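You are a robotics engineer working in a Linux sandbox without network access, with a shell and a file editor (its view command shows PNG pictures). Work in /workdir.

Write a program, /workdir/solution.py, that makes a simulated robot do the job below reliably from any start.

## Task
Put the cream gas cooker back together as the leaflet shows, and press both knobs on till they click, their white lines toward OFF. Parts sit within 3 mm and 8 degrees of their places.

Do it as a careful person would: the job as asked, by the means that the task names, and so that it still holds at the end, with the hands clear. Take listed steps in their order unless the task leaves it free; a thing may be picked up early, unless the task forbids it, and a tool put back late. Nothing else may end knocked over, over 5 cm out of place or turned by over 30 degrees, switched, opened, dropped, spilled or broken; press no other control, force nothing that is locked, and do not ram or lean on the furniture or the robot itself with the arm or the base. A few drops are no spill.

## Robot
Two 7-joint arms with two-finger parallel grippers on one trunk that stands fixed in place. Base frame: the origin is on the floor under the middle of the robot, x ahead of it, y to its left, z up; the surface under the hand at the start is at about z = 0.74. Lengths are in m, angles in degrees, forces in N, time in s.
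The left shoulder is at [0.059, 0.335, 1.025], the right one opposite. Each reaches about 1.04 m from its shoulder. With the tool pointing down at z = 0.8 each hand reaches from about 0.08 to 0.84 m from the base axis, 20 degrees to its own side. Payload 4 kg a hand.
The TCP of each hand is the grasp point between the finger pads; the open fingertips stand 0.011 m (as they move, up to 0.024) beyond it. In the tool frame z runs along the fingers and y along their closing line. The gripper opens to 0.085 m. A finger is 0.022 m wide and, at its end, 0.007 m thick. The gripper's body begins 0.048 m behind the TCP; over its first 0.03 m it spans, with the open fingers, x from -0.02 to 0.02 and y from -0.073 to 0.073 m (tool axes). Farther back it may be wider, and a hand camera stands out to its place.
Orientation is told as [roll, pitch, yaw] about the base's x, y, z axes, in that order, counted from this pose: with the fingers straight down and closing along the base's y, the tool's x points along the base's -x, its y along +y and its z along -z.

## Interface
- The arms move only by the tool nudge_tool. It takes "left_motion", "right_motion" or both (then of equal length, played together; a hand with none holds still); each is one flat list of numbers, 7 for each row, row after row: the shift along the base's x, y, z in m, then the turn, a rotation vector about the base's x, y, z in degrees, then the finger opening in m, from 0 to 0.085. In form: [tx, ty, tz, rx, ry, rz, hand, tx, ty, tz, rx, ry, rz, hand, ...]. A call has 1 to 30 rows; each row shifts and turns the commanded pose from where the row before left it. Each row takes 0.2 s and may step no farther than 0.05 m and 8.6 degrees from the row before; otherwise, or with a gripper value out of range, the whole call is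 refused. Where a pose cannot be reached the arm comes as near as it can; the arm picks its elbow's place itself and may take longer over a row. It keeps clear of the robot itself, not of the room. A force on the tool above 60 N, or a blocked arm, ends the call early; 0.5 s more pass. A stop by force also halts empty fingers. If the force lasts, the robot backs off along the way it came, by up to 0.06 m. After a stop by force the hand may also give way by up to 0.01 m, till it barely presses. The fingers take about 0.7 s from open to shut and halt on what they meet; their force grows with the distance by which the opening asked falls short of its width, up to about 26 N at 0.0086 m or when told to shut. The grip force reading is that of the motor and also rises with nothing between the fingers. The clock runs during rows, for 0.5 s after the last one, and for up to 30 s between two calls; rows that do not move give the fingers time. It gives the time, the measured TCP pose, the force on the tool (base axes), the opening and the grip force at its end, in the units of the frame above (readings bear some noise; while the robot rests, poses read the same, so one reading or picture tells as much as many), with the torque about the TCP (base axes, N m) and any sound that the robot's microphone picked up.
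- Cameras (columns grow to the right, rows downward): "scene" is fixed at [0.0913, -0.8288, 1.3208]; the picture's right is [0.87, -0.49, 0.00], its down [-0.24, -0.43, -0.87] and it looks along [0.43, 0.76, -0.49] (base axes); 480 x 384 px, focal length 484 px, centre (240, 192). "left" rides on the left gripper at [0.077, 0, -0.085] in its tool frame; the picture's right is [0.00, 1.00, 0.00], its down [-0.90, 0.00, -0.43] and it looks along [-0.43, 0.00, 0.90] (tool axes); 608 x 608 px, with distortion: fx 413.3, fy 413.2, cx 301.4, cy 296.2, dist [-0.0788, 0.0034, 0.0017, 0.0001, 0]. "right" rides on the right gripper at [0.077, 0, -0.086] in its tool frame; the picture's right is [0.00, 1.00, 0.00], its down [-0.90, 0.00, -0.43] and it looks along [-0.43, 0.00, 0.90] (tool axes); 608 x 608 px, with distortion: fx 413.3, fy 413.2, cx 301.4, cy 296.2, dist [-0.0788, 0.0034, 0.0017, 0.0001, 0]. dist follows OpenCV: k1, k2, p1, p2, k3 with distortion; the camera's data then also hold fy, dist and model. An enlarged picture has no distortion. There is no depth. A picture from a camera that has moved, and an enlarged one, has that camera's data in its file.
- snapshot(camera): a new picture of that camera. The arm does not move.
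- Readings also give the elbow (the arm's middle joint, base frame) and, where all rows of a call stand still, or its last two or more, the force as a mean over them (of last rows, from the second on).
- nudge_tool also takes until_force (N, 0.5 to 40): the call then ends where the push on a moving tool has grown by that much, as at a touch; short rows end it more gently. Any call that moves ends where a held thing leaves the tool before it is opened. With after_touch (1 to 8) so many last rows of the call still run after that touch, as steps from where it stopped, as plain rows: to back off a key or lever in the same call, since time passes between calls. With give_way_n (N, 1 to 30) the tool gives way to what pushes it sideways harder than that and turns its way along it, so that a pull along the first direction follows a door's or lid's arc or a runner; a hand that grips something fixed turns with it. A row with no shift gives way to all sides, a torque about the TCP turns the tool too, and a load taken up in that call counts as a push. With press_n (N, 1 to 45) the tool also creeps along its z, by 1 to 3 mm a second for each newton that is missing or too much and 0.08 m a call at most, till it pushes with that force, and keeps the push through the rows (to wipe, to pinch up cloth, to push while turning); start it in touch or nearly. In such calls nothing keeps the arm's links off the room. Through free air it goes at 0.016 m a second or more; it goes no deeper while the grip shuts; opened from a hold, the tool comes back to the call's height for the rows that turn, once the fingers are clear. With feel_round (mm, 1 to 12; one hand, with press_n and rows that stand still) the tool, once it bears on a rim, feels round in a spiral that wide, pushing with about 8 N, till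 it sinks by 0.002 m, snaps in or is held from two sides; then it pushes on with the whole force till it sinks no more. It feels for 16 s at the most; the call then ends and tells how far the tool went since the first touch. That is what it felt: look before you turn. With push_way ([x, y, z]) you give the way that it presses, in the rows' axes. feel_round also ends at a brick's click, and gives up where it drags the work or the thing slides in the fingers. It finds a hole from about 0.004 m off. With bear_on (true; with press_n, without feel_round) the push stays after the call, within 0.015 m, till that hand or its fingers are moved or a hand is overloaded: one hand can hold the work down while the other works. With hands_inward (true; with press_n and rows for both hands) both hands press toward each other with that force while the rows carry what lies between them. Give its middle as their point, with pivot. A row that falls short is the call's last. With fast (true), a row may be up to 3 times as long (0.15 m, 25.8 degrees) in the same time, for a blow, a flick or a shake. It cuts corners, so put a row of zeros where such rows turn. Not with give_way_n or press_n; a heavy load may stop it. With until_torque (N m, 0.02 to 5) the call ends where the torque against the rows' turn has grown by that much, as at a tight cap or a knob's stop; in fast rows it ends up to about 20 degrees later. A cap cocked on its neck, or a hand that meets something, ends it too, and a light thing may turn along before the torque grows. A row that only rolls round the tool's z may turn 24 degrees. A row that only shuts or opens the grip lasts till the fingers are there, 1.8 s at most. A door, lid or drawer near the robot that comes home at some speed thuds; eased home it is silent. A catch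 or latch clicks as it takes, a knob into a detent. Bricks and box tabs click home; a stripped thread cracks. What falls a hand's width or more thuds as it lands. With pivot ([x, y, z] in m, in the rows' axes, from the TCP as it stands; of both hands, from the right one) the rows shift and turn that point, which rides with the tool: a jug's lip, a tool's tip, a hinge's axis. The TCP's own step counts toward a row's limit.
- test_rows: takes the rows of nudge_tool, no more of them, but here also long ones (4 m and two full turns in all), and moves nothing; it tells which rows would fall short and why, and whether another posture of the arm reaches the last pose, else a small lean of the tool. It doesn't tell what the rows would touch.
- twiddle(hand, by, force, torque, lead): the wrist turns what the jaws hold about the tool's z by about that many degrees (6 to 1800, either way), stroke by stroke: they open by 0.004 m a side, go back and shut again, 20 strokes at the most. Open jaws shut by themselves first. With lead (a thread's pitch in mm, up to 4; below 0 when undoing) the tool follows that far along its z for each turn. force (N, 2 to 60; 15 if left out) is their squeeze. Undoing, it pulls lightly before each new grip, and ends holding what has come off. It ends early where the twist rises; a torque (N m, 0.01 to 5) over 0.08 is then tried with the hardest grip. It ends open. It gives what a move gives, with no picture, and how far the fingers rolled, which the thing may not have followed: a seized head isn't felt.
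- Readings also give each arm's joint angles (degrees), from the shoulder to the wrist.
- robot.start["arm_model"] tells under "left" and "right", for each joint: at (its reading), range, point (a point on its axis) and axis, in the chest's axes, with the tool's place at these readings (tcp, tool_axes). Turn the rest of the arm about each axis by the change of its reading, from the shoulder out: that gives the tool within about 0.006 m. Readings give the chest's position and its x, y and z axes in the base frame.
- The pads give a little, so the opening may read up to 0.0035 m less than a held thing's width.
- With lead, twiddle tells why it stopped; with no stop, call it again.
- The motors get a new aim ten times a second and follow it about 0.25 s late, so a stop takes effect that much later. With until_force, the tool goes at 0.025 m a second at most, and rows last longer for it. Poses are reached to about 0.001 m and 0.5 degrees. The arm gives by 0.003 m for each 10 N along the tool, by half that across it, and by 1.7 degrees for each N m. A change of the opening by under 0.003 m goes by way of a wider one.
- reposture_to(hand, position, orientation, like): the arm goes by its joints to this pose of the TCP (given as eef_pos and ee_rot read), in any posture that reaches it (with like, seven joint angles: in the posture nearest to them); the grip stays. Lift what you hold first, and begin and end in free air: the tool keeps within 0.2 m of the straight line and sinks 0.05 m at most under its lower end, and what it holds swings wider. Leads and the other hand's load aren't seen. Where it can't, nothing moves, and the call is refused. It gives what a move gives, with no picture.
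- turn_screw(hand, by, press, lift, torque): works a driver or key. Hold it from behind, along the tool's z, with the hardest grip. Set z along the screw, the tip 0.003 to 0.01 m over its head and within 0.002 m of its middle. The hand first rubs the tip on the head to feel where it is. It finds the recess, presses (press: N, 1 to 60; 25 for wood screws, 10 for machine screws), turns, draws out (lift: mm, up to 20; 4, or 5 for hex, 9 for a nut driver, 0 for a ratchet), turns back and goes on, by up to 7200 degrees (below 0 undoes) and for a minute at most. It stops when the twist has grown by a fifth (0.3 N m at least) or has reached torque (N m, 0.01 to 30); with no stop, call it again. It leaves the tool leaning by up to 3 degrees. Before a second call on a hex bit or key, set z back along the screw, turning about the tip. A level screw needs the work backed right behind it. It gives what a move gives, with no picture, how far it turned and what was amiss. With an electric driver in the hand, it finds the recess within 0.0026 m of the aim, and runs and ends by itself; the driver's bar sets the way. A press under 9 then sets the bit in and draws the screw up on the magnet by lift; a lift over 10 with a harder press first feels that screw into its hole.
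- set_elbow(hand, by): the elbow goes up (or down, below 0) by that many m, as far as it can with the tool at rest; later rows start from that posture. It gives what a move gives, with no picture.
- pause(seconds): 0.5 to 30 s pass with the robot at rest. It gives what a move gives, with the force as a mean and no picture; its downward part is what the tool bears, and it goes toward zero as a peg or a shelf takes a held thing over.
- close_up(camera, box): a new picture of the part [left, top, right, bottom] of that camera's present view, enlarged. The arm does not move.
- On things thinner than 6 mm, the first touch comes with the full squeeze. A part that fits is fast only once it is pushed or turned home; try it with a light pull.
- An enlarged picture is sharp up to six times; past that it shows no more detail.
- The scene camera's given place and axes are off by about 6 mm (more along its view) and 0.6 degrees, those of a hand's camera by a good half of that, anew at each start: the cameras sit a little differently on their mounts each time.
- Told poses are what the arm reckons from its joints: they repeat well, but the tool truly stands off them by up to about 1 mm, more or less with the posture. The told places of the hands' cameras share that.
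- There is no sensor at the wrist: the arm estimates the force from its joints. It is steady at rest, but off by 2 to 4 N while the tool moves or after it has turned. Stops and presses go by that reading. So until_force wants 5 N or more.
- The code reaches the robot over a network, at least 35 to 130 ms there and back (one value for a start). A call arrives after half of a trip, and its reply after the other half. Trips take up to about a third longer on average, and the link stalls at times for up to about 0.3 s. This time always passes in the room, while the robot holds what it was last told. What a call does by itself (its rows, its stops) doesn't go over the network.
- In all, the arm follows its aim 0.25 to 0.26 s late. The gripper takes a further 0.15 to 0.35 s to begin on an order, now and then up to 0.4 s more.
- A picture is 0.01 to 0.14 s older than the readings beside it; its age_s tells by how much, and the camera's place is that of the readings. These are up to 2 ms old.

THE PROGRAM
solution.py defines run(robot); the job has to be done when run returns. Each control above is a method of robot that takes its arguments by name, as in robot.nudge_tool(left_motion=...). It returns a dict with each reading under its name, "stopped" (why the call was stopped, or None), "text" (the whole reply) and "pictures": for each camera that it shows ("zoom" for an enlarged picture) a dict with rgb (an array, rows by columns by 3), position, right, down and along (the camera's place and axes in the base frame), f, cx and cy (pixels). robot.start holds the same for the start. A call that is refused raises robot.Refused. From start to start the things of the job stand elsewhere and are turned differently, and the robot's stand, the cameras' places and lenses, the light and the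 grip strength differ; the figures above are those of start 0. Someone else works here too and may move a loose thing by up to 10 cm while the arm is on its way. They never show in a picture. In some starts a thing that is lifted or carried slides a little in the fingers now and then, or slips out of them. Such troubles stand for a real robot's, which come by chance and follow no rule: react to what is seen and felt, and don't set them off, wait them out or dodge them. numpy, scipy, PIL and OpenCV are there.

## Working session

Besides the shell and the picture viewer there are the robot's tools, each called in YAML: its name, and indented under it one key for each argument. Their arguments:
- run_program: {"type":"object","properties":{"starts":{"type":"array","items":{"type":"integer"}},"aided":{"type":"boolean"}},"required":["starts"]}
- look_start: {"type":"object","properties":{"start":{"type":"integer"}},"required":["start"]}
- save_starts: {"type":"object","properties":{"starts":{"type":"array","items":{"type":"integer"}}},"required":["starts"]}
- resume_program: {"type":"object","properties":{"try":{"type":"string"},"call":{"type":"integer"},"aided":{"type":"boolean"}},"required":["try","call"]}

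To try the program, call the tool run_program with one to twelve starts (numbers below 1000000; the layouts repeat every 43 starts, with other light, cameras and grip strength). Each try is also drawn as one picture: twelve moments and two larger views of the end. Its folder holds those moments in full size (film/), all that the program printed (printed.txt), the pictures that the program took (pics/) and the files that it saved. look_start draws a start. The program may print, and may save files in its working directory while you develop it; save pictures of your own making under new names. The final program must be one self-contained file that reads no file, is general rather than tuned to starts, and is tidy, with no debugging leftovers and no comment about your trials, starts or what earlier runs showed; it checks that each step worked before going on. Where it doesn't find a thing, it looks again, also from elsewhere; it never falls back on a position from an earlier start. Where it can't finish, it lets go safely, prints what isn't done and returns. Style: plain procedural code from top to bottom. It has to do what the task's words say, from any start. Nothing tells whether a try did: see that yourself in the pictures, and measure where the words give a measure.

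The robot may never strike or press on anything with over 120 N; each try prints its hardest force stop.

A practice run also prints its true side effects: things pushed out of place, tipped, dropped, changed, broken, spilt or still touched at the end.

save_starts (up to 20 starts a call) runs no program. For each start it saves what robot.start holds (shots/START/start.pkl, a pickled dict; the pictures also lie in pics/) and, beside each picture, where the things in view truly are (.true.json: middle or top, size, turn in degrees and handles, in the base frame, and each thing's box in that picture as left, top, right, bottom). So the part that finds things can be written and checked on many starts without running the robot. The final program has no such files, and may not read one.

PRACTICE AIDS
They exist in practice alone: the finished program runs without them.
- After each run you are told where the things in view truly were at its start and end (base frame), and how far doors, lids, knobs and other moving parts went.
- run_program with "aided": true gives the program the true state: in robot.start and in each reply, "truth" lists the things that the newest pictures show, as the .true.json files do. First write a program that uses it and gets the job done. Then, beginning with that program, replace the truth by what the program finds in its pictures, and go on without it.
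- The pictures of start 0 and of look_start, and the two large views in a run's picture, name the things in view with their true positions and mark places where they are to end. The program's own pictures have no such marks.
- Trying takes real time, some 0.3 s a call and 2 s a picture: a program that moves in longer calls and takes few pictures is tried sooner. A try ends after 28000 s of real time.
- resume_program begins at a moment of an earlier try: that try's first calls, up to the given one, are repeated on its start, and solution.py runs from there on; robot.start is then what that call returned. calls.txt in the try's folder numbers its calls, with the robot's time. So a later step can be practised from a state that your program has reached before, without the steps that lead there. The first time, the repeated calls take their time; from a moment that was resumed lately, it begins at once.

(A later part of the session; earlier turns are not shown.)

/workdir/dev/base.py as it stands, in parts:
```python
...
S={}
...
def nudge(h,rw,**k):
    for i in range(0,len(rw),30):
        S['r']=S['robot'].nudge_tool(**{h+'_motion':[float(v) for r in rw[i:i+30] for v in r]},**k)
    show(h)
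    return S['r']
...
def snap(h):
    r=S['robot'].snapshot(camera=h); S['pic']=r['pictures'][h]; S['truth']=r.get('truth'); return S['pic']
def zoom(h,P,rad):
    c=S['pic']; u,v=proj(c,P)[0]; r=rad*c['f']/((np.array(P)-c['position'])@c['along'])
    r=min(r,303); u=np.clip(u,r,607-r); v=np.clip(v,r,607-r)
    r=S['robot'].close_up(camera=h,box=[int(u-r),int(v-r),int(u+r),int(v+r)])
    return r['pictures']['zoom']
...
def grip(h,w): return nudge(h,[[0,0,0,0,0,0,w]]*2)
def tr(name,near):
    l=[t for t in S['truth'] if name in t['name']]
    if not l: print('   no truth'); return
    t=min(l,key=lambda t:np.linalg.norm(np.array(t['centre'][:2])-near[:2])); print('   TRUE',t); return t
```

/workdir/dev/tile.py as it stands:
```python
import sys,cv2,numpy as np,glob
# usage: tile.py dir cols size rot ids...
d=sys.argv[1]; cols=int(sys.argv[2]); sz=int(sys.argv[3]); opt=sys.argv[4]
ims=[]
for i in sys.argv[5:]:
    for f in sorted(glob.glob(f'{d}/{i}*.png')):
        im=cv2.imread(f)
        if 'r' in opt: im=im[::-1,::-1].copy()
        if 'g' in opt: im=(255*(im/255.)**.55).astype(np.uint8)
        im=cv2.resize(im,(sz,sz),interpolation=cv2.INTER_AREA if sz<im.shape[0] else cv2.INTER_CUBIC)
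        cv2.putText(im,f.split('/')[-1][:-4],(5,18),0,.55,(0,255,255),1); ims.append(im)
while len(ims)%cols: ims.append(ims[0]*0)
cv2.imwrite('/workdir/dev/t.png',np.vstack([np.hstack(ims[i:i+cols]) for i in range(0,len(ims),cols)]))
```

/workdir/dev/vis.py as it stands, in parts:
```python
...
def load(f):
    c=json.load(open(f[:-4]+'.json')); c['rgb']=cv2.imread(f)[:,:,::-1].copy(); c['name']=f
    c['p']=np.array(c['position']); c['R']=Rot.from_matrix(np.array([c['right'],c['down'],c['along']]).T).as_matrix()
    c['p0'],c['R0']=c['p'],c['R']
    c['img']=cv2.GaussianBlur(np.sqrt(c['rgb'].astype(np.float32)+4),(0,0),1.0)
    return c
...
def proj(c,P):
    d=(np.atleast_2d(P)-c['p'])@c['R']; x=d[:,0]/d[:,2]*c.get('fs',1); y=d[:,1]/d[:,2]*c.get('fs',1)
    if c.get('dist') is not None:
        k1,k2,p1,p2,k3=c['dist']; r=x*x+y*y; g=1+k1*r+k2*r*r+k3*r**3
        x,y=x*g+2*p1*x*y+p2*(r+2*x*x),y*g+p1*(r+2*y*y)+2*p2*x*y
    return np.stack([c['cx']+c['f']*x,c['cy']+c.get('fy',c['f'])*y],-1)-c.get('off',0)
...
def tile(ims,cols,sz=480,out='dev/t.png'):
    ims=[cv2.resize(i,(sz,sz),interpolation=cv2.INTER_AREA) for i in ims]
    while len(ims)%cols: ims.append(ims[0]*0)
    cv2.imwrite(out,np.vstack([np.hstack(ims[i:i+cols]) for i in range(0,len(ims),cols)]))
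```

```bash
cd /workdir; grep -v 'joints allow' runs/008_start0/printed.txt | sed -e "s/ J \[.*//" -e "s/'name': '[a-z ]*', //" -e "s/'size': \[[^]]*\], //" -e 's/the force on the tool changed.*/FORCE/' -e 's/ None//' | awk '/=====/{n++} (n==1||n==3||n==5||n==7||n==9)' | cut -c1-150
```

```text
===== right ring
   TRUE {'centre': [0.373, -0.278, 0.749], 'yaw': -86.0, 'tilt': 0, 'foot_top_z': [0.74, 0.758]}
 t 17.4 [0.3448, -0.3263, 0.9202] [-0.1, 0.2, -30.0] F [-0.8, 1.2, 2.3] T [-0.22, -0.07, 0.3] w 0.0852 0.0
      err [-0.2  0.2  0.2]
   TRUE {'centre': [0.373, -0.278, 0.749], 'yaw': -86.0, 'tilt': 0, 'foot_top_z': [0.74, 0.758]}
 t 19.2 [0.3443, -0.3264, 0.8095] [0.1, 0.1, -29.9] F [-1.2, -0.7, 1.2] T [0.05, -0.05, 0.23] w 0.03 0.0
      err [-0.7  0.1  0.5]
 t 21.5 [0.3441, -0.3263, 0.7691] [0.1, 0.1, -29.9] F [0.1, 0.4, 1.1] T [-0.06, 0.05, 0.03] w 0.03 0.0
      err [-0.9  0.2  0.1]
 t 22.9 [0.3448, -0.3263, 0.7695] [0.5, 0.0, -30.1] F [1.7, -0.2, 2.6] T [0.1, -0.02, -0.27] w 0.006 25.2
   TRUE {'centre': [0.372, -0.279, 0.749], 'yaw': -85.0, 'tilt': 0, 'foot_top_z': [0.74, 0.759]}
 t 24.4 [0.3439, -0.3268, 0.8791] [0.0, 0.2, -29.9] F [-0.3, 1.0, -2.4] T [-0.22, 0.03, -0.22] w 0.0053 24.5
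      err [-1.1 -0.3  0.1]
   TRUE {'centre': [0.37, -0.281, 0.848], 'yaw': -83.0, 'tilt': 11, 'foot_top_z': [0.825, 0.872]}
 t 26.2 [0.5135, -0.1281, 0.8988] [-0.1, 0.1, -29.9] F [-0.9, -0.6, -0.9] T [0.08, -0.29, -0.13] w 0.0053 24.4
      err [ 0.1  0.2 -0.2]
 t 27.0 [0.5137, -0.1285, 0.8661] [0.0, 0.1, -29.9] F [-0.6, 0.4, -0.2] T [-0.11, 0.06, -0.04] w 0.0053 24.5
      err [ 0.3 -0.2  0.1]
   TRUE {'centre': [0.54, -0.082, 0.835], 'yaw': -83.0, 'tilt': 11, 'foot_top_z': [0.811, 0.859]}
 t 28.8 [0.5138, -0.1283, 0.8417] [0.2, 0.1, -29.9] F [-1.1, 0.4, 0.8] T [0.07, -0.22, -0.15] w 0.0053 23.8
      err [ 0.4 -0.   0.7]
 t 31.9 [0.5136, -0.1297, 0.8248] [0.6, -0.1, -30.2] F [-0.6, -1.0, -1.4] T [0.03, -0.32, 0.23] w 0.0055 24.3 stopped in row 12 (right hand): FORCE
      | stopped in row 12 (right hand): FORCE
      err [ 0.2 -1.4  6.8]
   TRUE {'centre': [0.54, -0.082, 0.804], 'yaw': -84.0, 'tilt': 0, 'foot_top_z': [0.795, 0.813]}
 t 33.4 [0.5131, -0.1283, 0.8243] [0.0, -0.1, -30.2] F [0.2, 0.2, -2.5] T [-0.05, -0.24, 0.11] w 0.03 0.1
 t 34.6 [0.5135, -0.1278, 0.9493] [-0.4, 0.2, -29.8] F [1.1, -1.9, -0.6] T [0.09, 0.01, 0.1] w 0.03 0.0
      err [ 0.1  0.5 -0.7]
   TRUE {'centre': [0.54, -0.082, 0.804], 'yaw': -84.0, 'tilt': 0, 'foot_top_z': [0.795, 0.813]}
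 t 37.4 [0.3999, -0.3788, 0.999] [-0.6, 0.0, -29.7] F [2.6, 0.6, -1.2] T [0.07, 0.28, 0.1] w 0.0852 0.0
      err [-0.1  1.2 -1. ]
===== right large brass
   TRUE {'centre': [0.532, -0.409, 0.75], 'yaw': 61.0, 'tilt': 0, 'foot_top_z': [0.74, 0.76]}
 t 60.2 [0.5315, -0.4089, 0.9198] [-0.6, 0.0, -29.7] F [1.7, 0.5, -3.4] T [-0.14, 0.01, -0.14] w 0.0852 0.0
      err [-0.5  0.1 -0.2]
   TRUE {'centre': [0.532, -0.409, 0.75], 'yaw': 61.0, 'tilt': 0, 'foot_top_z': [0.74, 0.76]}
 t 62.3 [0.5317, -0.4091, 0.8056] [-0.6, 0.0, -29.7] F [1.5, -0.5, -2.4] T [-0.11, 0.26, 0.07] w 0.0725 0.0
      err [-0.3 -0.1 -0.4]
 t 64.6 [0.532, -0.4082, 0.7649] [-0.6, 0.0, -29.7] F [-1.5, -1.4, 0.5] T [0.41, -0.29, 0.16] w 0.0725 0.1
      err [ 0.   0.8 -1.1]
 t 66.6 [0.5315, -0.4082, 0.7653] [-0.7, 0.0, -29.7] F [-0.9, -1.2, -0.1] T [0.29, -0.39, 0.04] w 0.0559 25.2
   TRUE {'centre': [0.532, -0.409, 0.75], 'yaw': 61.0, 'tilt': 0, 'foot_top_z': [0.74, 0.76]}
 t 68.3 [0.5319, -0.408, 0.8758] [-0.6, 0.0, -29.7] F [-0.9, -0.2, -1.7] T [0.05, -0.32, 0.07] w 0.0559 25.9
      err [-0.1  1.  -0.2]
   TRUE {'centre': [0.533, -0.409, 0.86], 'yaw': 61.0, 'tilt': 0, 'foot_top_z': [0.85, 0.87]}
 t 71.3 [0.5395, 0.0854, 0.8947] [-0.4, 0.1, -29.7] F [-1.4, 0.7, -0.9] T [-0.02, -0.47, 0.12] w 0.0559 25.6
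      err [ 0.   1.9 -1.3]
 t 72.2 [0.5396, 0.0845, 0.8679] [-0.4, 0.0, -29.7] F [0.1, 0.7, -1.4] T [-0.06, -0.27, 0.02] w 0.0559 26.1
      err [ 0.1  1.  -1.1]
   TRUE {'centre': [0.541, 0.084, 0.853], 'yaw': 61.0, 'tilt': 0, 'foot_top_z': [0.843, 0.863]}
 t 74.0 [0.5399, 0.0845, 0.8425] [-0.5, 0.0, -29.7] F [-0.9, -0.4, -0.8] T [0.25, -0.01, 0.18] w 0.0559 25.5
      err [ 0.4  1.  -1.5]
 t 77.1 [0.5396, 0.0837, 0.8261] [-0.5, 0.0, -29.7] F [0.7, -2.0, 1.0] T [-0.25, 0.08, -0.11] w 0.0559 25.5 stopped in row 12 (right hand): FORCE
      | stopped in row 12 (right hand): FORCE
      err [0.1 0.2 5.1]
   TRUE {'centre': [0.541, 0.083, 0.811], 'yaw': 61.0, 'tilt': 0, 'foot_top_z': [0.801, 0.821]}
 t 78.8 [0.5392, 0.0851, 0.8261] [-0.5, 0.0, -29.7] F [1.9, -0.6, -0.2] T [-0.15, 0.2, -0.07] w 0.0725 0.0
 t 80.7 [0.539, 0.0844, 0.9478] [-0.3, 0.0, -30.1] F [1.7, 0.1, -1.7] T [-0.14, 0.19, 0.08] w 0.0725 0.1
      err [-0.5  0.9 -2.2]
   TRUE {'centre': [0.541, 0.084, 0.811], 'yaw': 60.0, 'tilt': 0, 'foot_top_z': [0.801, 0.821]}
 t 84.4 [0.4, -0.3777, 0.999] [-0.2, 0.1, -30.2] F [0.8, -1.2, -1.7] T [-0.01, 0.21, -0.13] w 0.0852 0.0
      err [ 0.   2.3 -1. ]
===== left large black
   TRUE {'centre': [0.456, 0.418, 0.748], 'yaw': -123.0, 'tilt': 0, 'foot_top_z': [0.74, 0.756]}
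 t 108.6 [0.4556, 0.4192, 0.9193] [0.1, 0.2, 30.1] F [-2.2, -0.3, 1.2] T [-0.03, -0.29, 0.1] w 0.0852 0.0
      err [-0.4  1.2 -0.7]
   TRUE {'centre': [0.456, 0.418, 0.748], 'yaw': -123.0, 'tilt': 0, 'foot_top_z': [0.74, 0.756]}
 t 110.1 [0.4552, 0.4177, 0.803] [0.1, 0.1, 30.1] F [-2.3, 2.1, 0.3] T [-0.41, -0.32, 0.0] w 0.0761 0.1
      err [-0.8 -0.3 -1. ]
 t 112.3 [0.4552, 0.4184, 0.7627] [0.1, 0.1, 30.1] F [-0.2, -0.7, 2.0] T [0.16, -0.04, 0.14] w 0.0761 0.1
      err [-0.8  0.4 -1.3]
 t 114.4 [0.4554, 0.4186, 0.7628] [0.0, 0.1, 30.1] F [-0.4, -0.8, 2.1] T [0.15, -0.05, 0.13] w 0.0593 26.0
   TRUE {'centre': [0.455, 0.419, 0.748], 'yaw': -123.0, 'tilt': 0, 'foot_top_z': [0.74, 0.756]}
 t 115.9 [0.4551, 0.4186, 0.8738] [0.0, 0.1, 30.1] F [3.0, -1.3, -2.9] T [0.21, 0.38, 0.13] w 0.0593 25.4
      err [-0.9  0.6 -0.2]
   TRUE {'centre': [0.455, 0.419, 0.859], 'yaw': -123.0, 'tilt': 0, 'foot_top_z': [0.85, 0.867]}
 t 118.2 [0.5385, 0.0836, 0.8927] [0.2, 0.1, 30.1] F [1.1, -2.2, -2.6] T [0.33, 0.15, 0.06] w 0.0593 25.3
      err [-1.   0.1 -1.3]
 t 119.1 [0.5387, 0.0836, 0.8804] [0.0, 0.1, 30.1] F [0.9, -1.7, -1.6] T [0.28, 0.09, 0.05] w 0.0593 25.5
      err [-0.8  0.1 -0.6]
   TRUE {'centre': [0.539, 0.084, 0.865], 'yaw': -123.0, 'tilt': 0, 'foot_top_z': [0.857, 0.873]}
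 t 120.9 [0.5383, 0.0838, 0.855] [0.1, 0.1, 30.1] F [-1.3, 1.6, -2.9] T [-0.24, -0.19, -0.01] w 0.0593 25.4
      err [-1.2  0.3 -1. ]
 t 124.2 [0.5388, 0.0838, 0.837] [0.1, 0.1, 30.1] F [1.4, -1.0, -1.1] T [0.1, 0.29, -0.04] w 0.0593 25.6 stopped in row 12 (left hand): FORCE
      | stopped in row 12 (left hand): FORCE
      err [-0.7  0.3  4. ]
   TRUE {'centre': [0.539, 0.084, 0.822], 'yaw': -123.0, 'tilt': 0, 'foot_top_z': [0.814, 0.83]}
 t 125.7 [0.539, 0.0837, 0.8372] [0.0, 0.1, 30.1] F [1.5, -0.4, 0.9] T [0.02, 0.33, -0.06] w 0.0763 0.2
 t 127.0 [0.5398, 0.0838, 0.9507] [0.0, 0.1, 30.1] F [1.2, -0.9, 1.1] T [0.18, 0.13, -0.04] w 0.0763 0.1
      err [0.3 0.3 0.7]
   TRUE {'centre': [0.539, 0.083, 0.822], 'yaw': -123.0, 'tilt': 0, 'foot_top_z': [0.814, 0.83]}
 t 130.1 [0.4004, 0.38, 0.9998] [-0.1, 0.0, 30.0] F [1.5, -0.6, 0.9] T [0.13, 0.21, -0.06] w 0.0852 0.1
      err [ 0.4  0.  -0.2]
===== right support
   TRUE {'centre': [0.638, -0.247, 0.765], 'yaw': -173.0, 'tilt': 0, 'foot_top_z': [0.74, 0.791]}
 t 157.0 [0.6421, -0.2802, 0.9204] [0.0, 0.0, -82.8] F [-2.4, 0.1, -0.8] T [-0.13, -0.25, -0.03] w 0.0852 0.1
      err [-0.   0.5  0.4]
   TRUE {'centre': [0.638, -0.247, 0.765], 'yaw': -173.0, 'tilt': 0, 'foot_top_z': [0.74, 0.791]}
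 t 159.3 [0.6425, -0.2794, 0.8404] [0.1, 0.4, -82.8] F [-0.9, -1.2, -1.1] T [0.11, -0.05, 0.03] w 0.0305 0.0
      err [0.4 1.3 0.4]
 t 161.6 [0.6425, -0.2791, 0.8001] [0.1, 0.4, -82.8] F [-1.3, -0.9, 0.8] T [0.12, -0.34, 0.07] w 0.0305 0.0
      err [0.4 1.6 0.1]
 t 163.0 [0.6424, -0.2792, 0.8003] [0.1, 0.4, -82.8] F [-2.3, -0.6, 1.1] T [0.08, -0.38, 0.01] w 0.006 25.3
   TRUE {'centre': [0.639, -0.247, 0.765], 'yaw': -173.0, 'tilt': 0, 'foot_top_z': [0.74, 0.791]}
 t 164.5 [0.6423, -0.2793, 0.91] [0.0, -0.3, -82.8] F [-0.8, 0.4, -2.9] T [-0.09, -0.13, 0.06] w 0.006 25.5
      err [0.2 1.4 0. ]
   TRUE {'centre': [0.639, -0.247, 0.875], 'yaw': -173.0, 'tilt': 1, 'foot_top_z': [0.848, 0.901]}
 t 166.1 [0.5394, -0.1162, 0.9302] [0.1, 0.1, -89.8] F [-0.6, 1.1, -3.8] T [-0.19, 0.02, -0.08] w 0.006 25.4
      err [-0.1  0.3  0.2]
 t 166.9 [0.54, -0.1148, 0.8973] [0.2, 0.2, -89.6] F [-2.5, 0.6, -2.4] T [-0.02, -0.4, -0.03] w 0.006 25.2
      err [0.5 1.7 0.3]
   TRUE {'centre': [0.54, -0.082, 0.863], 'yaw': -180.0, 'tilt': 0, 'foot_top_z': [0.837, 0.888]}
 t 168.7 [0.5403, -0.1151, 0.8722] [0.1, 0.0, -90.1] F [1.5, -1.4, -3.7] T [-0.04, 0.26, 0.03] w 0.006 25.0
      err [0.8 1.4 0.2]
 t 171.8 [0.5403, -0.1154, 0.8552] [0.0, 0.3, -90.1] F [-0.8, 0.4, -1.9] T [-0.05, -0.03, 0.01] w 0.006 24.9 stopped in row 12 (right hand): FORCE
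      | stopped in row 12 (right hand): FORCE
      err [0.8 1.1 6.2]
   TRUE {'centre': [0.541, -0.083, 0.821], 'yaw': 180.0, 'tilt': 0, 'foot_top_z': [0.795, 0.846]}
 t 173.2 [0.5403, -0.1154, 0.8553] [0.0, 0.3, -90.1] F [-0.3, 1.2, 0.3] T [-0.19, 0.03, -0.12] w 0.03 0.0
 t 174.4 [0.5392, -0.1168, 0.9507] [0.3, -0.2, -90.0] F [0.7, 1.3, -0.9] T [-0.15, -0.15, -0.05] w 0.03 0.0
      err [-0.3 -0.3  0.7]
   TRUE {'centre': [0.541, -0.083, 0.82], 'yaw': 180.0, 'tilt': 0, 'foot_top_z': [0.795, 0.846]}
 t 176.8 [0.3993, -0.3796, 0.9999] [0.5, -0.4, -29.8] F [1.4, 2.2, 0.7] T [-0.26, 0.01, -0.25] w 0.0852 0.0
      err [-0.7  0.4 -0.1]
===== left knob
   TRUE {'centre': [0.598, 0.419, 0.751], 'yaw': -87.0, 'tilt': 0, 'foot_top_z': [0.74, 0.762]}
 t 204.0 [0.599, 0.4202, 0.9197] [-0.1, -0.4, -176.7] F [-0.4, -0.3, 0.3] T [0.04, -0.09, -0.01] w 0.0852 0.1
      err [ 1.   1.2 -0.3]
   TRUE {'centre': [0.598, 0.419, 0.751], 'yaw': -87.0, 'tilt': 0, 'foot_top_z': [0.74, 0.762]}
 t 205.3 [0.599, 0.4198, 0.807] [-0.2, -0.2, -176.8] F [0.0, -0.8, 0.2] T [0.17, 0.08, -0.01] w 0.0499 0.1
      err [1.  0.8 0. ]
 t 207.6 [0.5983, 0.4197, 0.7667] [-0.2, -0.2, -176.8] F [0.3, 0.1, 0.8] T [0.0, -0.01, 0.05] w 0.0499 0.0
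      err [ 0.3  0.7 -0.3]
 t 209.2 [0.5983, 0.4197, 0.7669] [-0.2, -0.2, -176.8] F [0.1, 0.1, 0.6] T [-0.01, -0.07, 0.08] w 0.0319 25.4
   TRUE {'centre': [0.598, 0.42, 0.751], 'yaw': -87.0, 'tilt': 0, 'foot_top_z': [0.74, 0.762]}
 t 210.7 [0.5977, 0.4201, 0.8765] [-0.2, -0.2, -176.8] F [1.2, 1.4, -1.6] T [-0.3, 0.23, 0.08] w 0.0319 25.1
      err [-0.3  1.1 -0.5]
   TRUE {'centre': [0.598, 0.42, 0.861], 'yaw': -87.0, 'tilt': 0, 'foot_top_z': [0.849, 0.872]}
 t 213.1 [0.4267, 0.0841, 0.8963] [-0.4, -0.1, -179.7] F [1.1, 2.2, -2.0] T [-0.35, 0.17, 0.1] w 0.0319 26.1
      err [-0.3  0.6 -0.7]
 t 213.9 [0.4267, 0.0838, 0.8659] [-0.3, -0.2, -179.7] F [0.7, 1.6, -1.1] T [-0.23, 0.11, 0.03] w 0.0319 25.7
      err [-0.3  0.3 -1.1]
   TRUE {'centre': [0.426, 0.084, 0.85], 'yaw': -90.0, 'tilt': 0, 'foot_top_z': [0.839, 0.861]}
 t 215.7 [0.4271, 0.0843, 0.841] [-0.3, -0.2, -179.7] F [-0.4, -1.1, 1.7] T [0.14, 0.02, 0.06] w 0.0319 25.6
      err [ 0.1  0.8 -1. ]
 t 218.7 [0.4273, 0.0828, 0.8249] [-0.2, -0.2, -179.7] F [-1.2, -2.0, -0.6] T [-0.13, -0.05, -0.09] w 0.0319 25.9 stopped in row 12 (left hand): FORCE
      | heard: snap
      | stopped in row 12 (left hand): FORCE
      err [ 0.3 -0.7  5.9]
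   TRUE {'centre': [0.427, 0.083, 0.809], 'yaw': -90.0, 'tilt': 0, 'foot_top_z': [0.798, 0.82]}
 t 220.4 [0.4272, 0.0828, 0.8249] [-0.1, 0.0, -179.7] F [-2.6, -0.4, 10.6] T [-0.15, 0.08, -0.09] w 0.0319 25.4
   TRUE {'centre': [0.427, 0.083, 0.809], 'yaw': -90.0, 'tilt': 0, 'foot_top_z': [0.798, 0.82]}
 t 222.0 [0.4282, 0.0831, 0.8198] [0.0, 0.1, -179.7] F [-3.7, 0.1, 17.0] T [-0.14, 0.06, -0.09] w 0.0319 25.3
   TRUE {'centre': [0.427, 0.083, 0.809], 'yaw': -90.0, 'tilt': 0, 'foot_top_z': [0.798, 0.82]}
 t 223.7 [0.4286, 0.0829, 0.8184] [0.0, 0.1, -179.7] F [-6.0, 2.0, 31.4] T [-0.05, 0.21, -0.11] w 0.0319 25.6
   TRUE {'centre': [0.427, 0.083, 0.809], 'yaw': -90.0, 'tilt': 0, 'foot_top_z': [0.798, 0.82]}
 t 225.8 [0.4286, 0.083, 0.8185] [-0.1, 0.1, -179.7] F [0.5, 0.6, -0.6] T [-0.17, 0.06, -0.16] w 0.0497 0.0
      | heard: pop
 t 226.9 [0.4254, 0.0853, 0.9343] [-0.1, 0.1, 179.8] F [0.5, -1.2, -1.8] T [0.17, 0.13, 0.01] w 0.0497 0.1
      err [ -1.6   1.8 -15.7]
   TRUE {'centre': [0.427, 0.083, 0.809], 'yaw': -90.0, 'tilt': 0, 'foot_top_z': [0.798, 0.82]}
 t 231.4 [0.399, 0.3818, 0.9836] [0.0, -0.1, 29.8] F [1.3, 1.3, -1.9] T [-0.12, 0.05, -0.09] w 0.0852 0.1
      err [ -1.    1.8 -16.4]
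```

View /workdir/runs/008_start0/film.png

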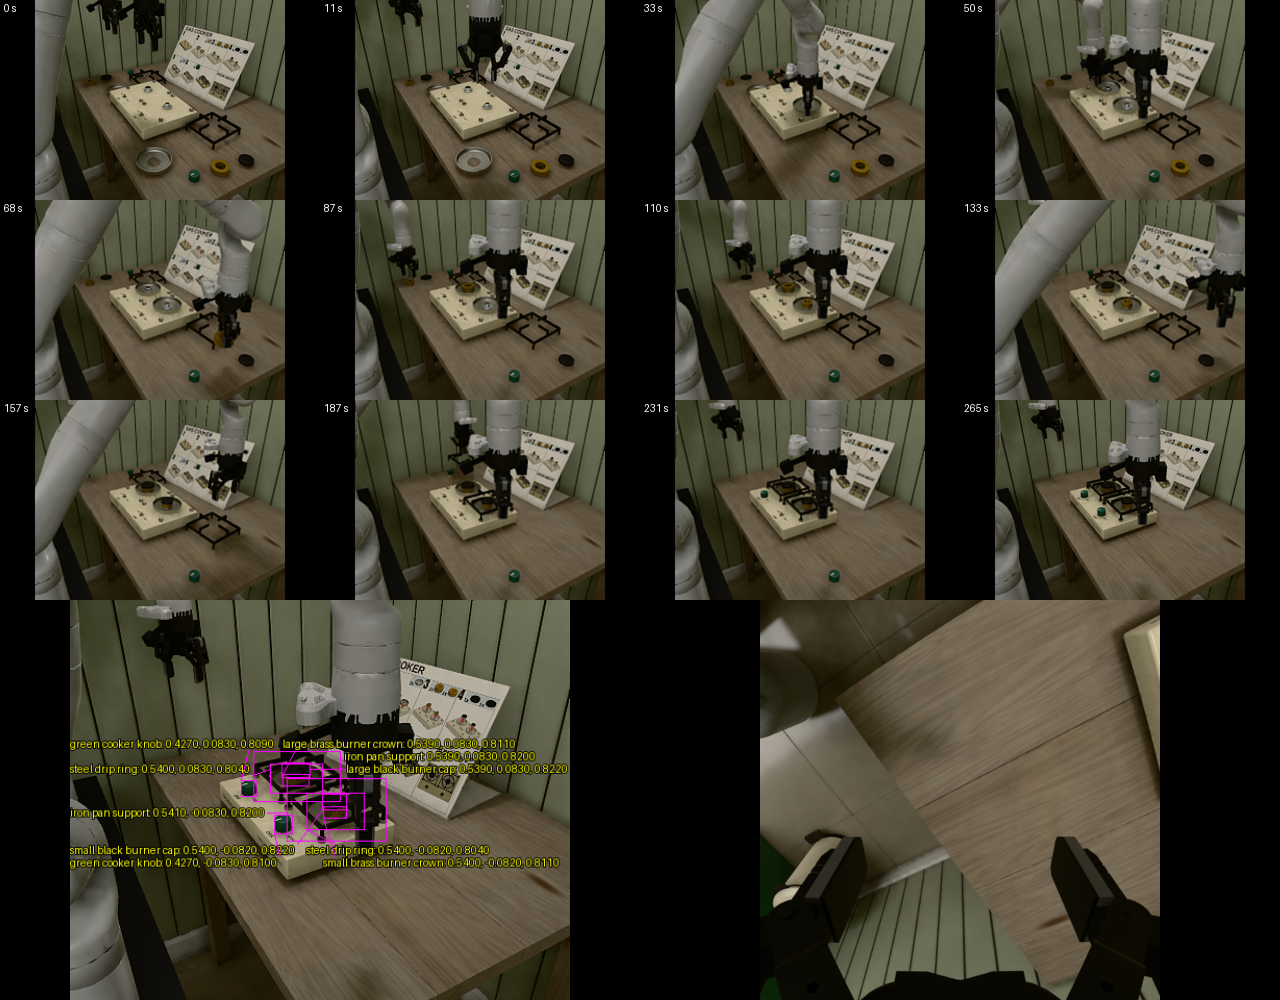

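```bash
cd /workdir; ls runs/008_start0/pics | grep png | sed 's/.png//;s/_right/r/;s/_left/l/;s/_zoom/z/' | tr '\n' ' '; python3 - <<'E'
import sys; sys.path.insert(0,'dev')
from vis import *
fs=sorted(glob.glob('runs/008_start0/pics/*zoom.png'))[:4]
ims=[]
for f,yaw in zip(fs,(-30,-120,-120,-120)):
    c=load(f); R=Rot.from_euler('z',yaw,degrees=True).as_matrix()
    ax=R[:,0] if yaw==-30 else R[:,1]
    u,v=np.meshgrid(np.arange(-150,150,.625)/1000,np.arange(250,-50,-.625)/1000)
    P=np.array([.4,-.3,1.05])+u[...,None]*ax+v[...,None]*np.array([0,0,1])
    q=proj(c,P.reshape(-1,3)).reshape(*u.shape,2).astype(np.float32)
    im=cv2.remap((255*(c['rgb'][:,:,::-1]/255.)**.5).astype(np.uint8),q[...,0],q[...,1],cv2.INTER_LINEAR)
    for k in range(0,480,40): im[k,::3]=(0,0,255); im[::3,k]=(0,0,255)
    im[400]=(0,255,255); im[:,240]=(0,255,255)
    ims.append(im)
tile(ims,4,480)
E
```

```text
000l 000r 000_scene 003r 004_scene 005z 007r 008_scene 009z 011r 012_scene 013z 015r 016_scene 017z 019r 021r 025r 027r 031r 032z 035r 039r 043l 045l 049l 051l 054l 055z 059l 063l 066r 069r 072r 075r 078r 079z 083r 087r 090l 093l 096l 099l 102l 103z 107l 111l 114l 116l 120l 122l 126l 127z 131l 134l 138r 140r 143r 146r 149r 150z 154r 157r 161r 163r 166r 168r 172r 173z 176r 179r 183l 185l 188l 191l 194l 195z 198l 202l 205l 207l 211l 213l 216l 217z 221l 223l 225l 227l 230l 234r 236r 239r 241r 245r 246z 249r 251r 253r 255r 259r 
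```

View /workdir/dev/t.png

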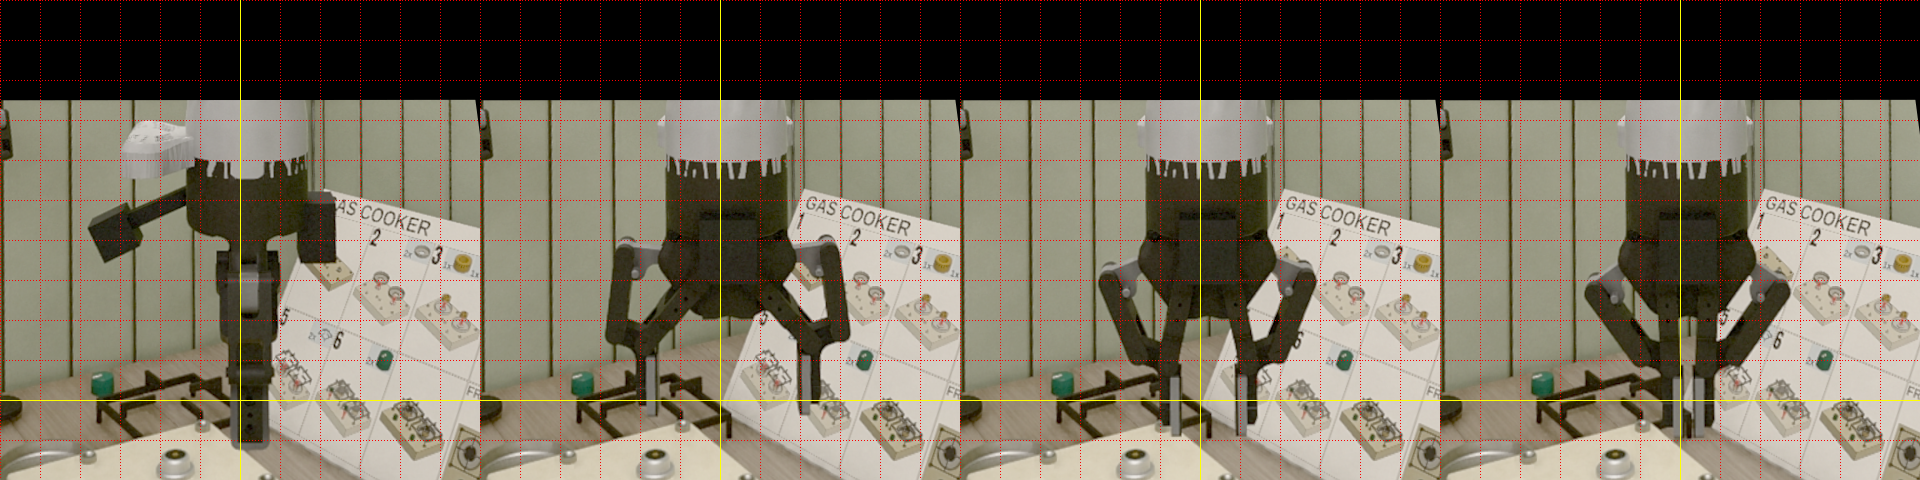

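```bash
cd /workdir; python3 dev/tile.py runs/008_start0/pics 4 480 g 021 031 078 114 126 127 161 172 216 217 236 259
```

```text
(no output)
```

View /workdir/dev/t.png

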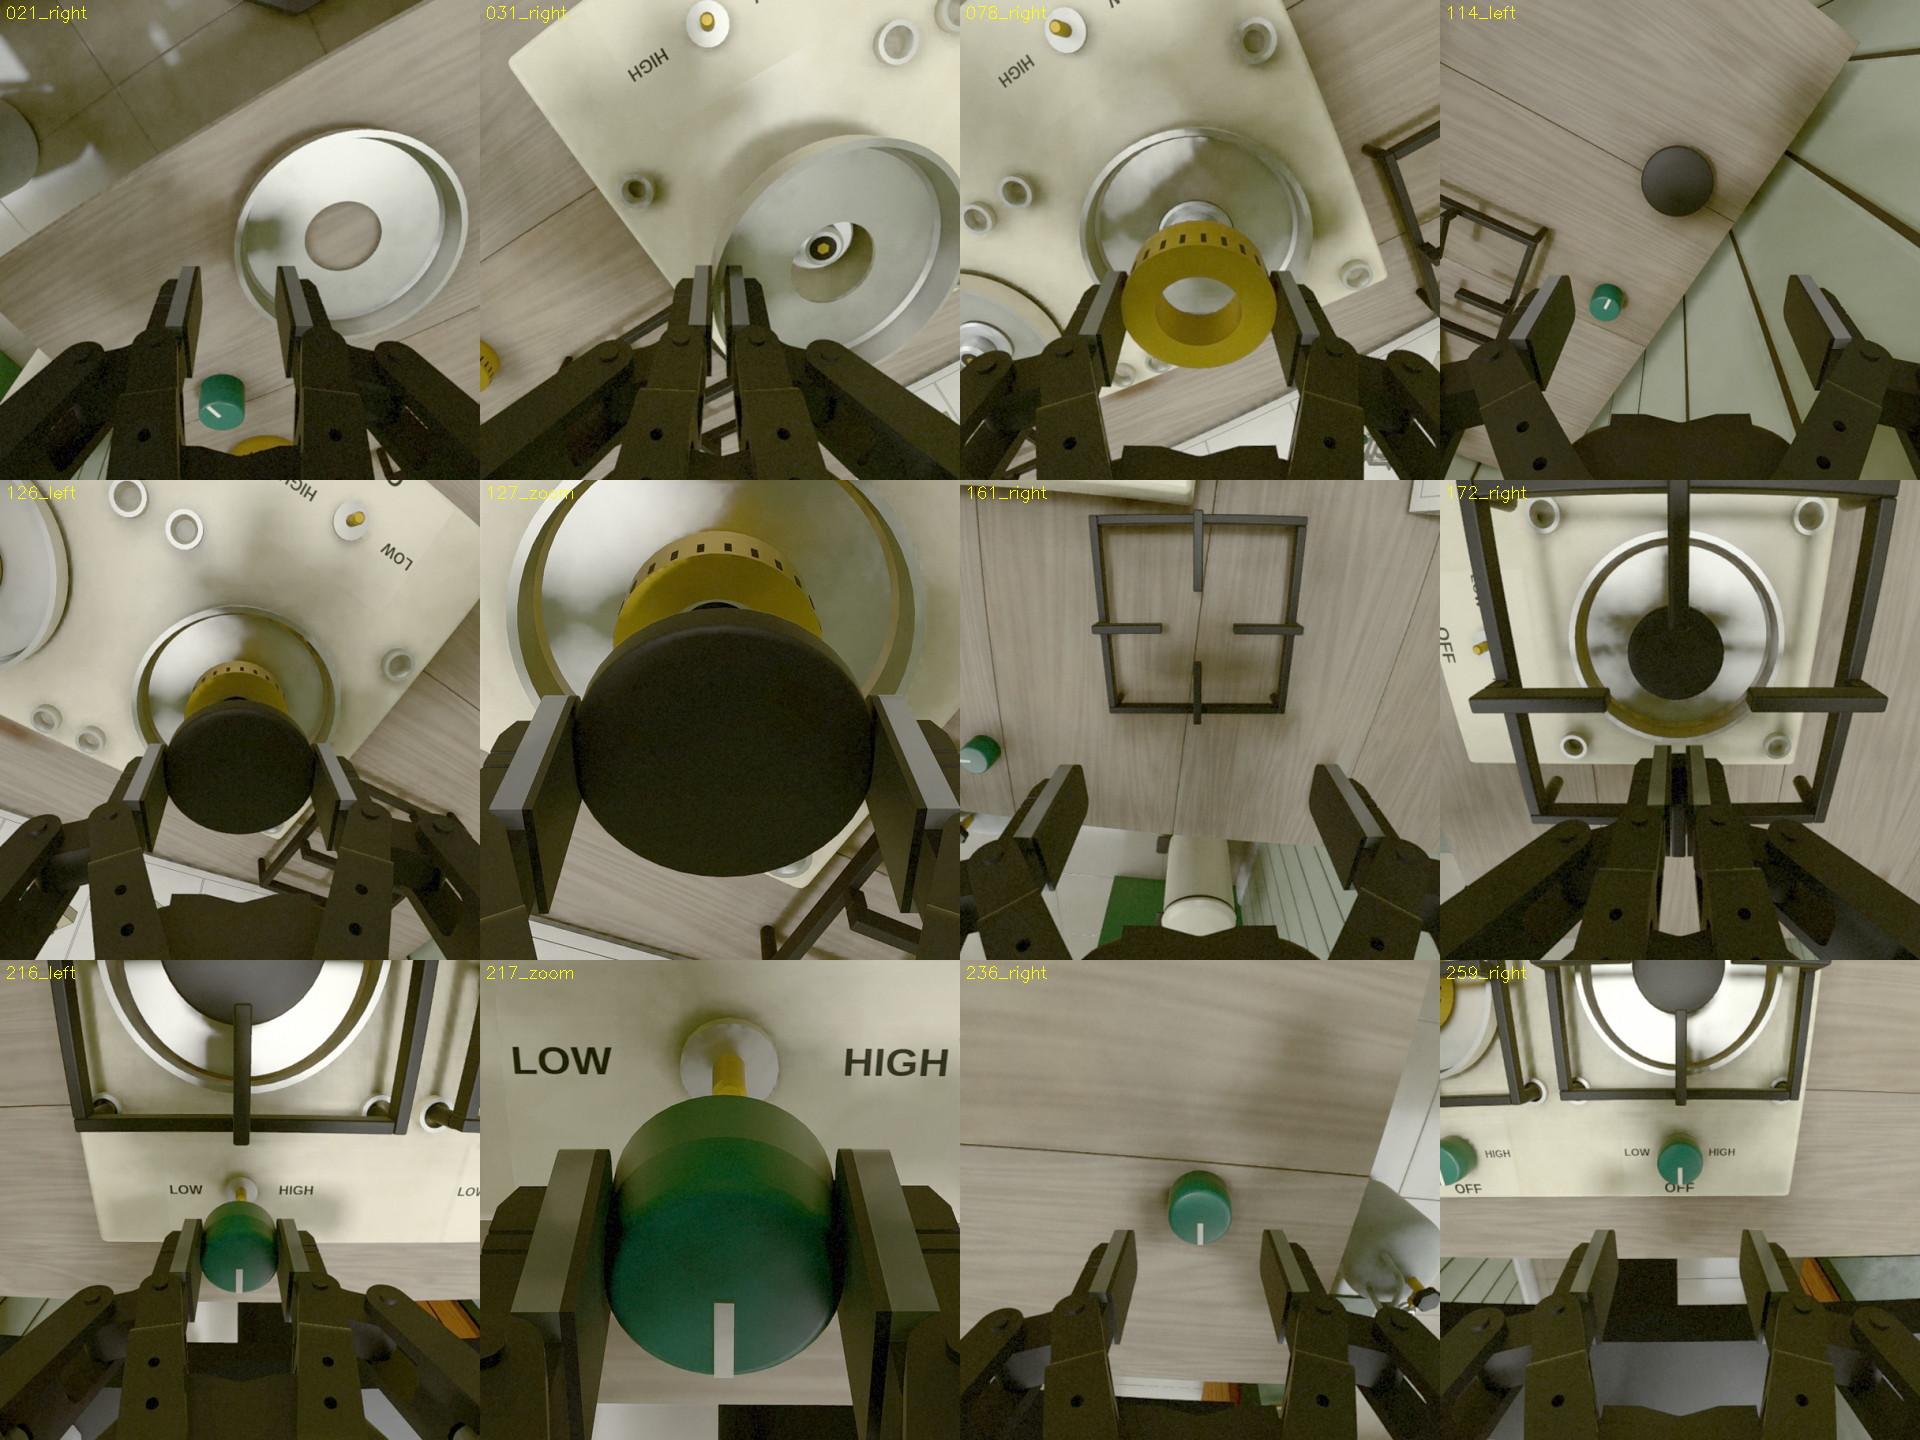

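```bash
cd /workdir; grep -E ' 21[3-9]\.' runs/008_start0/calls.txt; cat dev/base.py > solution.py; cat >> solution.py <<'E'
def run(robot):
    S['robot']=robot; S['r']=robot.start
    h='left'; goal=np.array([.427,.083])
    def T(): snap(h); tr('knob',goal)
    def dz(d,n,w=0,hold=0,**k): print('dz',d,n,k); nudge(h,[[0,0,d/n,0,0,0,w]]*n+[[0,0,0,0,0,0,w]]*hold,**k)
    dz(-.007,4,hold=3); T()
    for i in range(13):
        dz(-.001,1,hold=3)
    T()
    print('release'); grip(h,.045); T(); grip(h,0); T()
    for i in range(14):
        dz(.001,1,hold=3)
    T()
    dz(-.02,20,until_force=12); T()
    nudge(h,[[0,0,0,0,0,0,0]]*3)
    print('release'); grip(h,.045); T(); grip(h,0)
    for i in range(4):
        nudge(h,[[0,0,0,0,0,3,0]]+[[0,0,0,0,0,0,0]]*2); T()
    grip(h,.045); T()
E
```

```text
187 213.1 s nudge_tool
188 213.9 s nudge_tool
189 214.0 s snapshot
190 214.1 s close_up
191 215.7 s nudge_tool
192 218.7 s nudge_tool
193 218.8 s snapshot
```

resume_program:
  try: "008_start0"
  call: 191
  aided: true

```text
start 0: the program ran to its end; ended at 274 s after 51 calls; force stops 0; side effects: none; picture: runs/009_start0/film.png
truly, at the start (base frame, m): steel drip ring middle [0.456, 0.239, 0.749], turned 50.0 degrees; large brass burner crown middle [0.532, -0.409, 0.75], turned 61.0 degrees; large black burner cap middle [0.456, 0.418, 0.748], turned -123.0 degrees; iron pan support middle [0.63, 0.27, 0.765], turned -88.0 degrees; steel drip ring middle [0.373, -0.278, 0.749], turned -86.0 degrees; small brass burner crown middle [0.36, 0.393, 0.75], turned -47.0 degrees; small black burner cap middle [0.628, -0.424, 0.748], turned -59.0 degrees; iron pan support middle [0.638, -0.247, 0.765], turned -173.0 degrees; green cooker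 knob middle [0.598, 0.419, 0.751], turned -87.0 degrees; green cooker knob middle [0.445, -0.396, 0.751], turned -85.0 degrees
truly, at the end (base frame, m): steel drip ring middle [0.54, 0.083, 0.804], turned 52.0 degrees; large brass burner crown middle [0.539, 0.083, 0.811], turned 60.0 degrees; large black burner cap middle [0.539, 0.083, 0.822], turned -123.0 degrees; iron pan support middle [0.539, 0.083, 0.82], turned -90.0 degrees; steel drip ring middle [0.54, -0.082, 0.804], turned -84.0 degrees; small brass burner crown middle [0.54, -0.082, 0.811], turned -46.0 degrees; small black burner cap middle [0.54, -0.082, 0.822], turned -59.0 degrees; iron pan support middle [0.541, -0.083, 0.82], turned 180.0 degrees; green cooker knob middle [0.427, 0.083, 0.809], turned -90.0 degrees; green cooker knob middle [0.445, -0.396, 0.751], turned -85.0 degrees; cooker leaflet middle [0.849, 0.074, 0.873], turned -82.0 degrees
0.7, 1.0, 0.6] T [-0.19, 0.02, 0.1] w 0.0451 0.1 None J [30.9, 34.5, -4.0, 104.8, 3.6, 41.1, -37.2]
      | left joints allow a turn about the tool's z of: [270.0, -200.0]
   TRUE {'name': 'green cooker knob', 'centre': [0.427, 0.083, 0.809], 'size': [0.032, 0.032, 0.022], 'yaw': -90.0, 'tilt': 0, 'foot_top_z': [0.798, 0.82]}
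 t 267.0 [0.4269, 0.0831, 0.8253] [0.0, -0.1, -179.7] F [1.1, -2.0, 1.0] T [-0.19, 0.07, 0.14] w 0.0319 25.9 None J [30.9, 34.4, -4.1, 104.7, 3.5, 41.0, -37.2]
      | left joints allow a turn about the tool's z of: [270.0, -200.0]
 t 268.2 [0.4269, 0.0831, 0.8252] [0.1, -0.1, -177.6] F [0.6, -1.8, 1.0] T [-0.2, 0.14, -0.08] w 0.0319 25.7 None J [31.2, 34.4, -3.6, 104.7, 2.9, 41.0, -38.8]
      | left joints allow a turn about the tool's z of: [270.0, -200.0]
   TRUE {'name': 'green cooker knob', 'centre': [0.427, 0.083, 0.809], 'size': [0.032, 0.032, 0.022], 'yaw': -90.0, 'tilt': 0, 'foot_top_z': [0.798, 0.82]}
 t 269.5 [0.4271, 0.0831, 0.8252] [0.0, 0.1, -174.1] F [-0.7, -3.0, 2.0] T [-0.12, 0.04, 0.03] w 0.0317 25.7 None J [32.1, 34.3, -2.4, 104.8, 2.2, 40.8, -41.7]
      | left joints allow a turn about the tool's z of: [270.0, -190.0]
   TRUE {'name': 'green cooker knob', 'centre': [0.427, 0.083, 0.809], 'size': [0.032, 0.032, 0.022], 'yaw': -90.0, 'tilt': 0, 'foot_top_z': [0.798, 0.82]}
 t 270.8 [0.4273, 0.0832, 0.8252] [0.2, 0.0, -171.4] F [-0.7, -5.2, 0.9] T [0.14, -0.28, 0.03] w 0.0317 25.5 None J [32.4, 34.2, -1.8, 105.0, 1.4, 40.6, -43.6]
      | left joints allow a turn about the tool's z of: [280.0, -190.0]
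   TRUE {'name': 'green cooker knob', 'centre': [0.427, 0.083, 0.809], 'size': [0.032, 0.032, 0.022], 'yaw': -90.0, 'tilt': 0, 'foot_top_z': [0.798, 0.82]}
 t 272.1 [0.4268, 0.083, 0.8252] [-0.1, -0.1, -168.2] F [-1.5, -3.5, 1.6] T [0.01, -0.06, 0.09] w 0.0317 25.3 None J [33.1, 34.3, -0.9, 104.8, 0.7, 41.0, -46.1]
      | left joints allow a turn about the tool's z of: [280.0, -190.0]
   TRUE {'name': 'green cooker knob', 'centre': [0.427, 0.083, 0.809], 'size': [0.032, 0.032, 0.022], 'yaw': -90.0, 'tilt': 0, 'foot_top_z': [0.798, 0.82]}
 t 273.7 [0.4274, 0.0843, 0.8252] [0.0, -0.1, -167.7] F [-0.9, -1.5, 2.3] T [0.31, -0.2, 0.14] w 0.0456 0.0 None J [33.0, 34.3, -0.8, 104.8, 0.6, 41.0, -46.4]
      | left joints allow a turn about the tool's z of: [280.0, -190.0]
   TRUE {'name': 'green cooker knob', 'centre': [0.427, 0.083, 0.809], 'size': [0.032, 0.032, 0.022], 'yaw': -90.0, 'tilt': 0, 'foot_top_z': [0.798, 0.82]}
```

```bash
cd /workdir; grep -v -e 'joints allow' -e '^dz' runs/009_start0/printed.txt | sed -e "s/ J \[.*//" -e "s/'name': '[a-z ]*', //" -e "s/'size': \[[^]]*\], //" -e 's/the force on the tool changed.*/FORCE/' -e 's/ None//' -e 's/\] \[[^]]*\] F/] F/' -e 's/ T \[[^]]*\]//' | head -48 | cut -c1-150
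```

```text
 t 217.7 [0.4267, 0.084, 0.8338] F [-0.5, -1.6, 1.0] w 0.0319 25.4
   TRUE {'centre': [0.427, 0.084, 0.818], 'yaw': -90.0, 'tilt': 0, 'foot_top_z': [0.807, 0.829]}
 t 219.2 [0.427, 0.0837, 0.8333] F [0.5, -2.4, 1.3] w 0.0319 25.5
 t 220.6 [0.4273, 0.0837, 0.8332] F [-0.6, -3.5, 2.4] w 0.0319 25.5
 t 221.9 [0.4272, 0.0835, 0.831] F [0.2, -2.4, -0.2] w 0.0319 25.9
 t 223.3 [0.4275, 0.0836, 0.8303] F [-0.7, -3.5, 0.8] w 0.0319 26.2
 t 224.7 [0.4275, 0.0836, 0.8288] F [-0.1, -1.8, 0.5] w 0.0319 25.8
 t 226.1 [0.4276, 0.0836, 0.8284] F [-0.8, -3.1, 1.3] w 0.0319 25.7
 t 227.5 [0.4272, 0.0836, 0.8274] F [0.6, -3.4, 0.7] w 0.0319 25.9
 t 228.9 [0.4272, 0.0834, 0.8265] F [0.6, -2.8, 1.4] w 0.0319 25.4
 t 230.3 [0.4273, 0.0834, 0.826] F [0.3, -2.7, 2.4] w 0.0319 25.9
 t 231.6 [0.4273, 0.0829, 0.8251] F [0.0, -3.4, 3.3] w 0.0319 25.8
      | heard: snap
 t 233.0 [0.4272, 0.0829, 0.8251] F [1.3, -3.0, 4.9] w 0.0319 26.1
 t 234.4 [0.4272, 0.0829, 0.8251] F [0.8, -2.5, 7.0] w 0.0319 26.2
 t 235.8 [0.4272, 0.0829, 0.8251] F [0.5, -2.5, 9.3] w 0.0319 26.2
   TRUE {'centre': [0.427, 0.083, 0.809], 'yaw': -90.0, 'tilt': 0, 'foot_top_z': [0.798, 0.82]}
release
 t 237.5 [0.4272, 0.0829, 0.8251] F [1.0, 0.1, 1.1] w 0.0449 0.1
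   TRUE {'centre': [0.427, 0.083, 0.809], 'yaw': -90.0, 'tilt': 0, 'foot_top_z': [0.798, 0.82]}
 t 239.4 [0.4273, 0.0829, 0.8252] F [0.9, 0.1, 1.3] w 0.0319 25.6
   TRUE {'centre': [0.427, 0.083, 0.809], 'yaw': -90.0, 'tilt': 0, 'foot_top_z': [0.798, 0.82]}
 t 240.9 [0.4272, 0.0829, 0.8252] F [0.2, -1.3, 6.7] w 0.0319 26.0
 t 242.2 [0.4272, 0.0829, 0.8252] F [0.5, -1.6, 4.7] w 0.0319 25.7
 t 243.6 [0.4272, 0.0829, 0.8252] F [1.2, -2.5, 2.9] w 0.0319 25.3
 t 245.0 [0.4272, 0.0829, 0.8252] F [1.6, -3.1, 1.2] w 0.0319 25.8
 t 246.4 [0.4272, 0.0829, 0.8252] F [1.8, -3.3, -0.9] w 0.0319 25.9
 t 247.8 [0.4272, 0.0829, 0.8252] F [2.5, -3.7, -3.0] w 0.0319 26.2
 t 249.2 [0.4272, 0.0829, 0.8252] F [2.9, -4.3, -5.1] w 0.0319 26.2
 t 250.6 [0.4272, 0.0829, 0.8252] F [3.3, -4.7, -7.3] w 0.0319 25.9
 t 251.9 [0.4272, 0.0835, 0.8304] F [0.1, -2.1, 1.0] w 0.0319 26.5
      | heard: pop
 t 253.3 [0.4272, 0.0835, 0.8306] F [0.3, -2.6, -1.1] w 0.0319 26.1
 t 254.7 [0.4273, 0.0836, 0.8316] F [0.3, -2.2, -1.2] w 0.0319 25.8
 t 256.1 [0.4273, 0.0835, 0.8324] F [-0.1, -2.4, -1.3] w 0.0319 26.2
 t 257.5 [0.4277, 0.0843, 0.8341] F [0.6, -0.5, 0.1] w 0.0319 25.5
 t 258.9 [0.4279, 0.0842, 0.8353] F [0.8, -0.6, -0.7] w 0.0319 25.8
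   TRUE {'centre': [0.428, 0.084, 0.819], 'yaw': -90.0, 'tilt': 0, 'foot_top_z': [0.808, 0.83]}
 t 262.9 [0.4273, 0.0828, 0.825] F [-0.1, -1.3, 2.9] w 0.0319 25.9 stopped in row 17 (left hand): FORCE
      | heard: snap
      | stopped in row 17 (left hand): FORCE
   TRUE {'centre': [0.427, 0.083, 0.809], 'yaw': -90.0, 'tilt': 0, 'foot_top_z': [0.798, 0.82]}
 t 264.2 [0.4273, 0.0828, 0.825] F [-0.2, -1.2, 3.0] w 0.0319 25.8
release
 t 265.5 [0.4268, 0.0842, 0.825] F [0.7, 1.0, 0.6] w 0.0451 0.1
   TRUE {'centre': [0.427, 0.083, 0.809], 'yaw': -90.0, 'tilt': 0, 'foot_top_z': [0.798, 0.82]}
 t 267.0 [0.4269, 0.0831, 0.8253] F [1.1, -2.0, 1.0] w 0.0319 25.9
 t 268.2 [0.4269, 0.0831, 0.8252] F [0.6, -1.8, 1.0] w 0.0319 25.7
```

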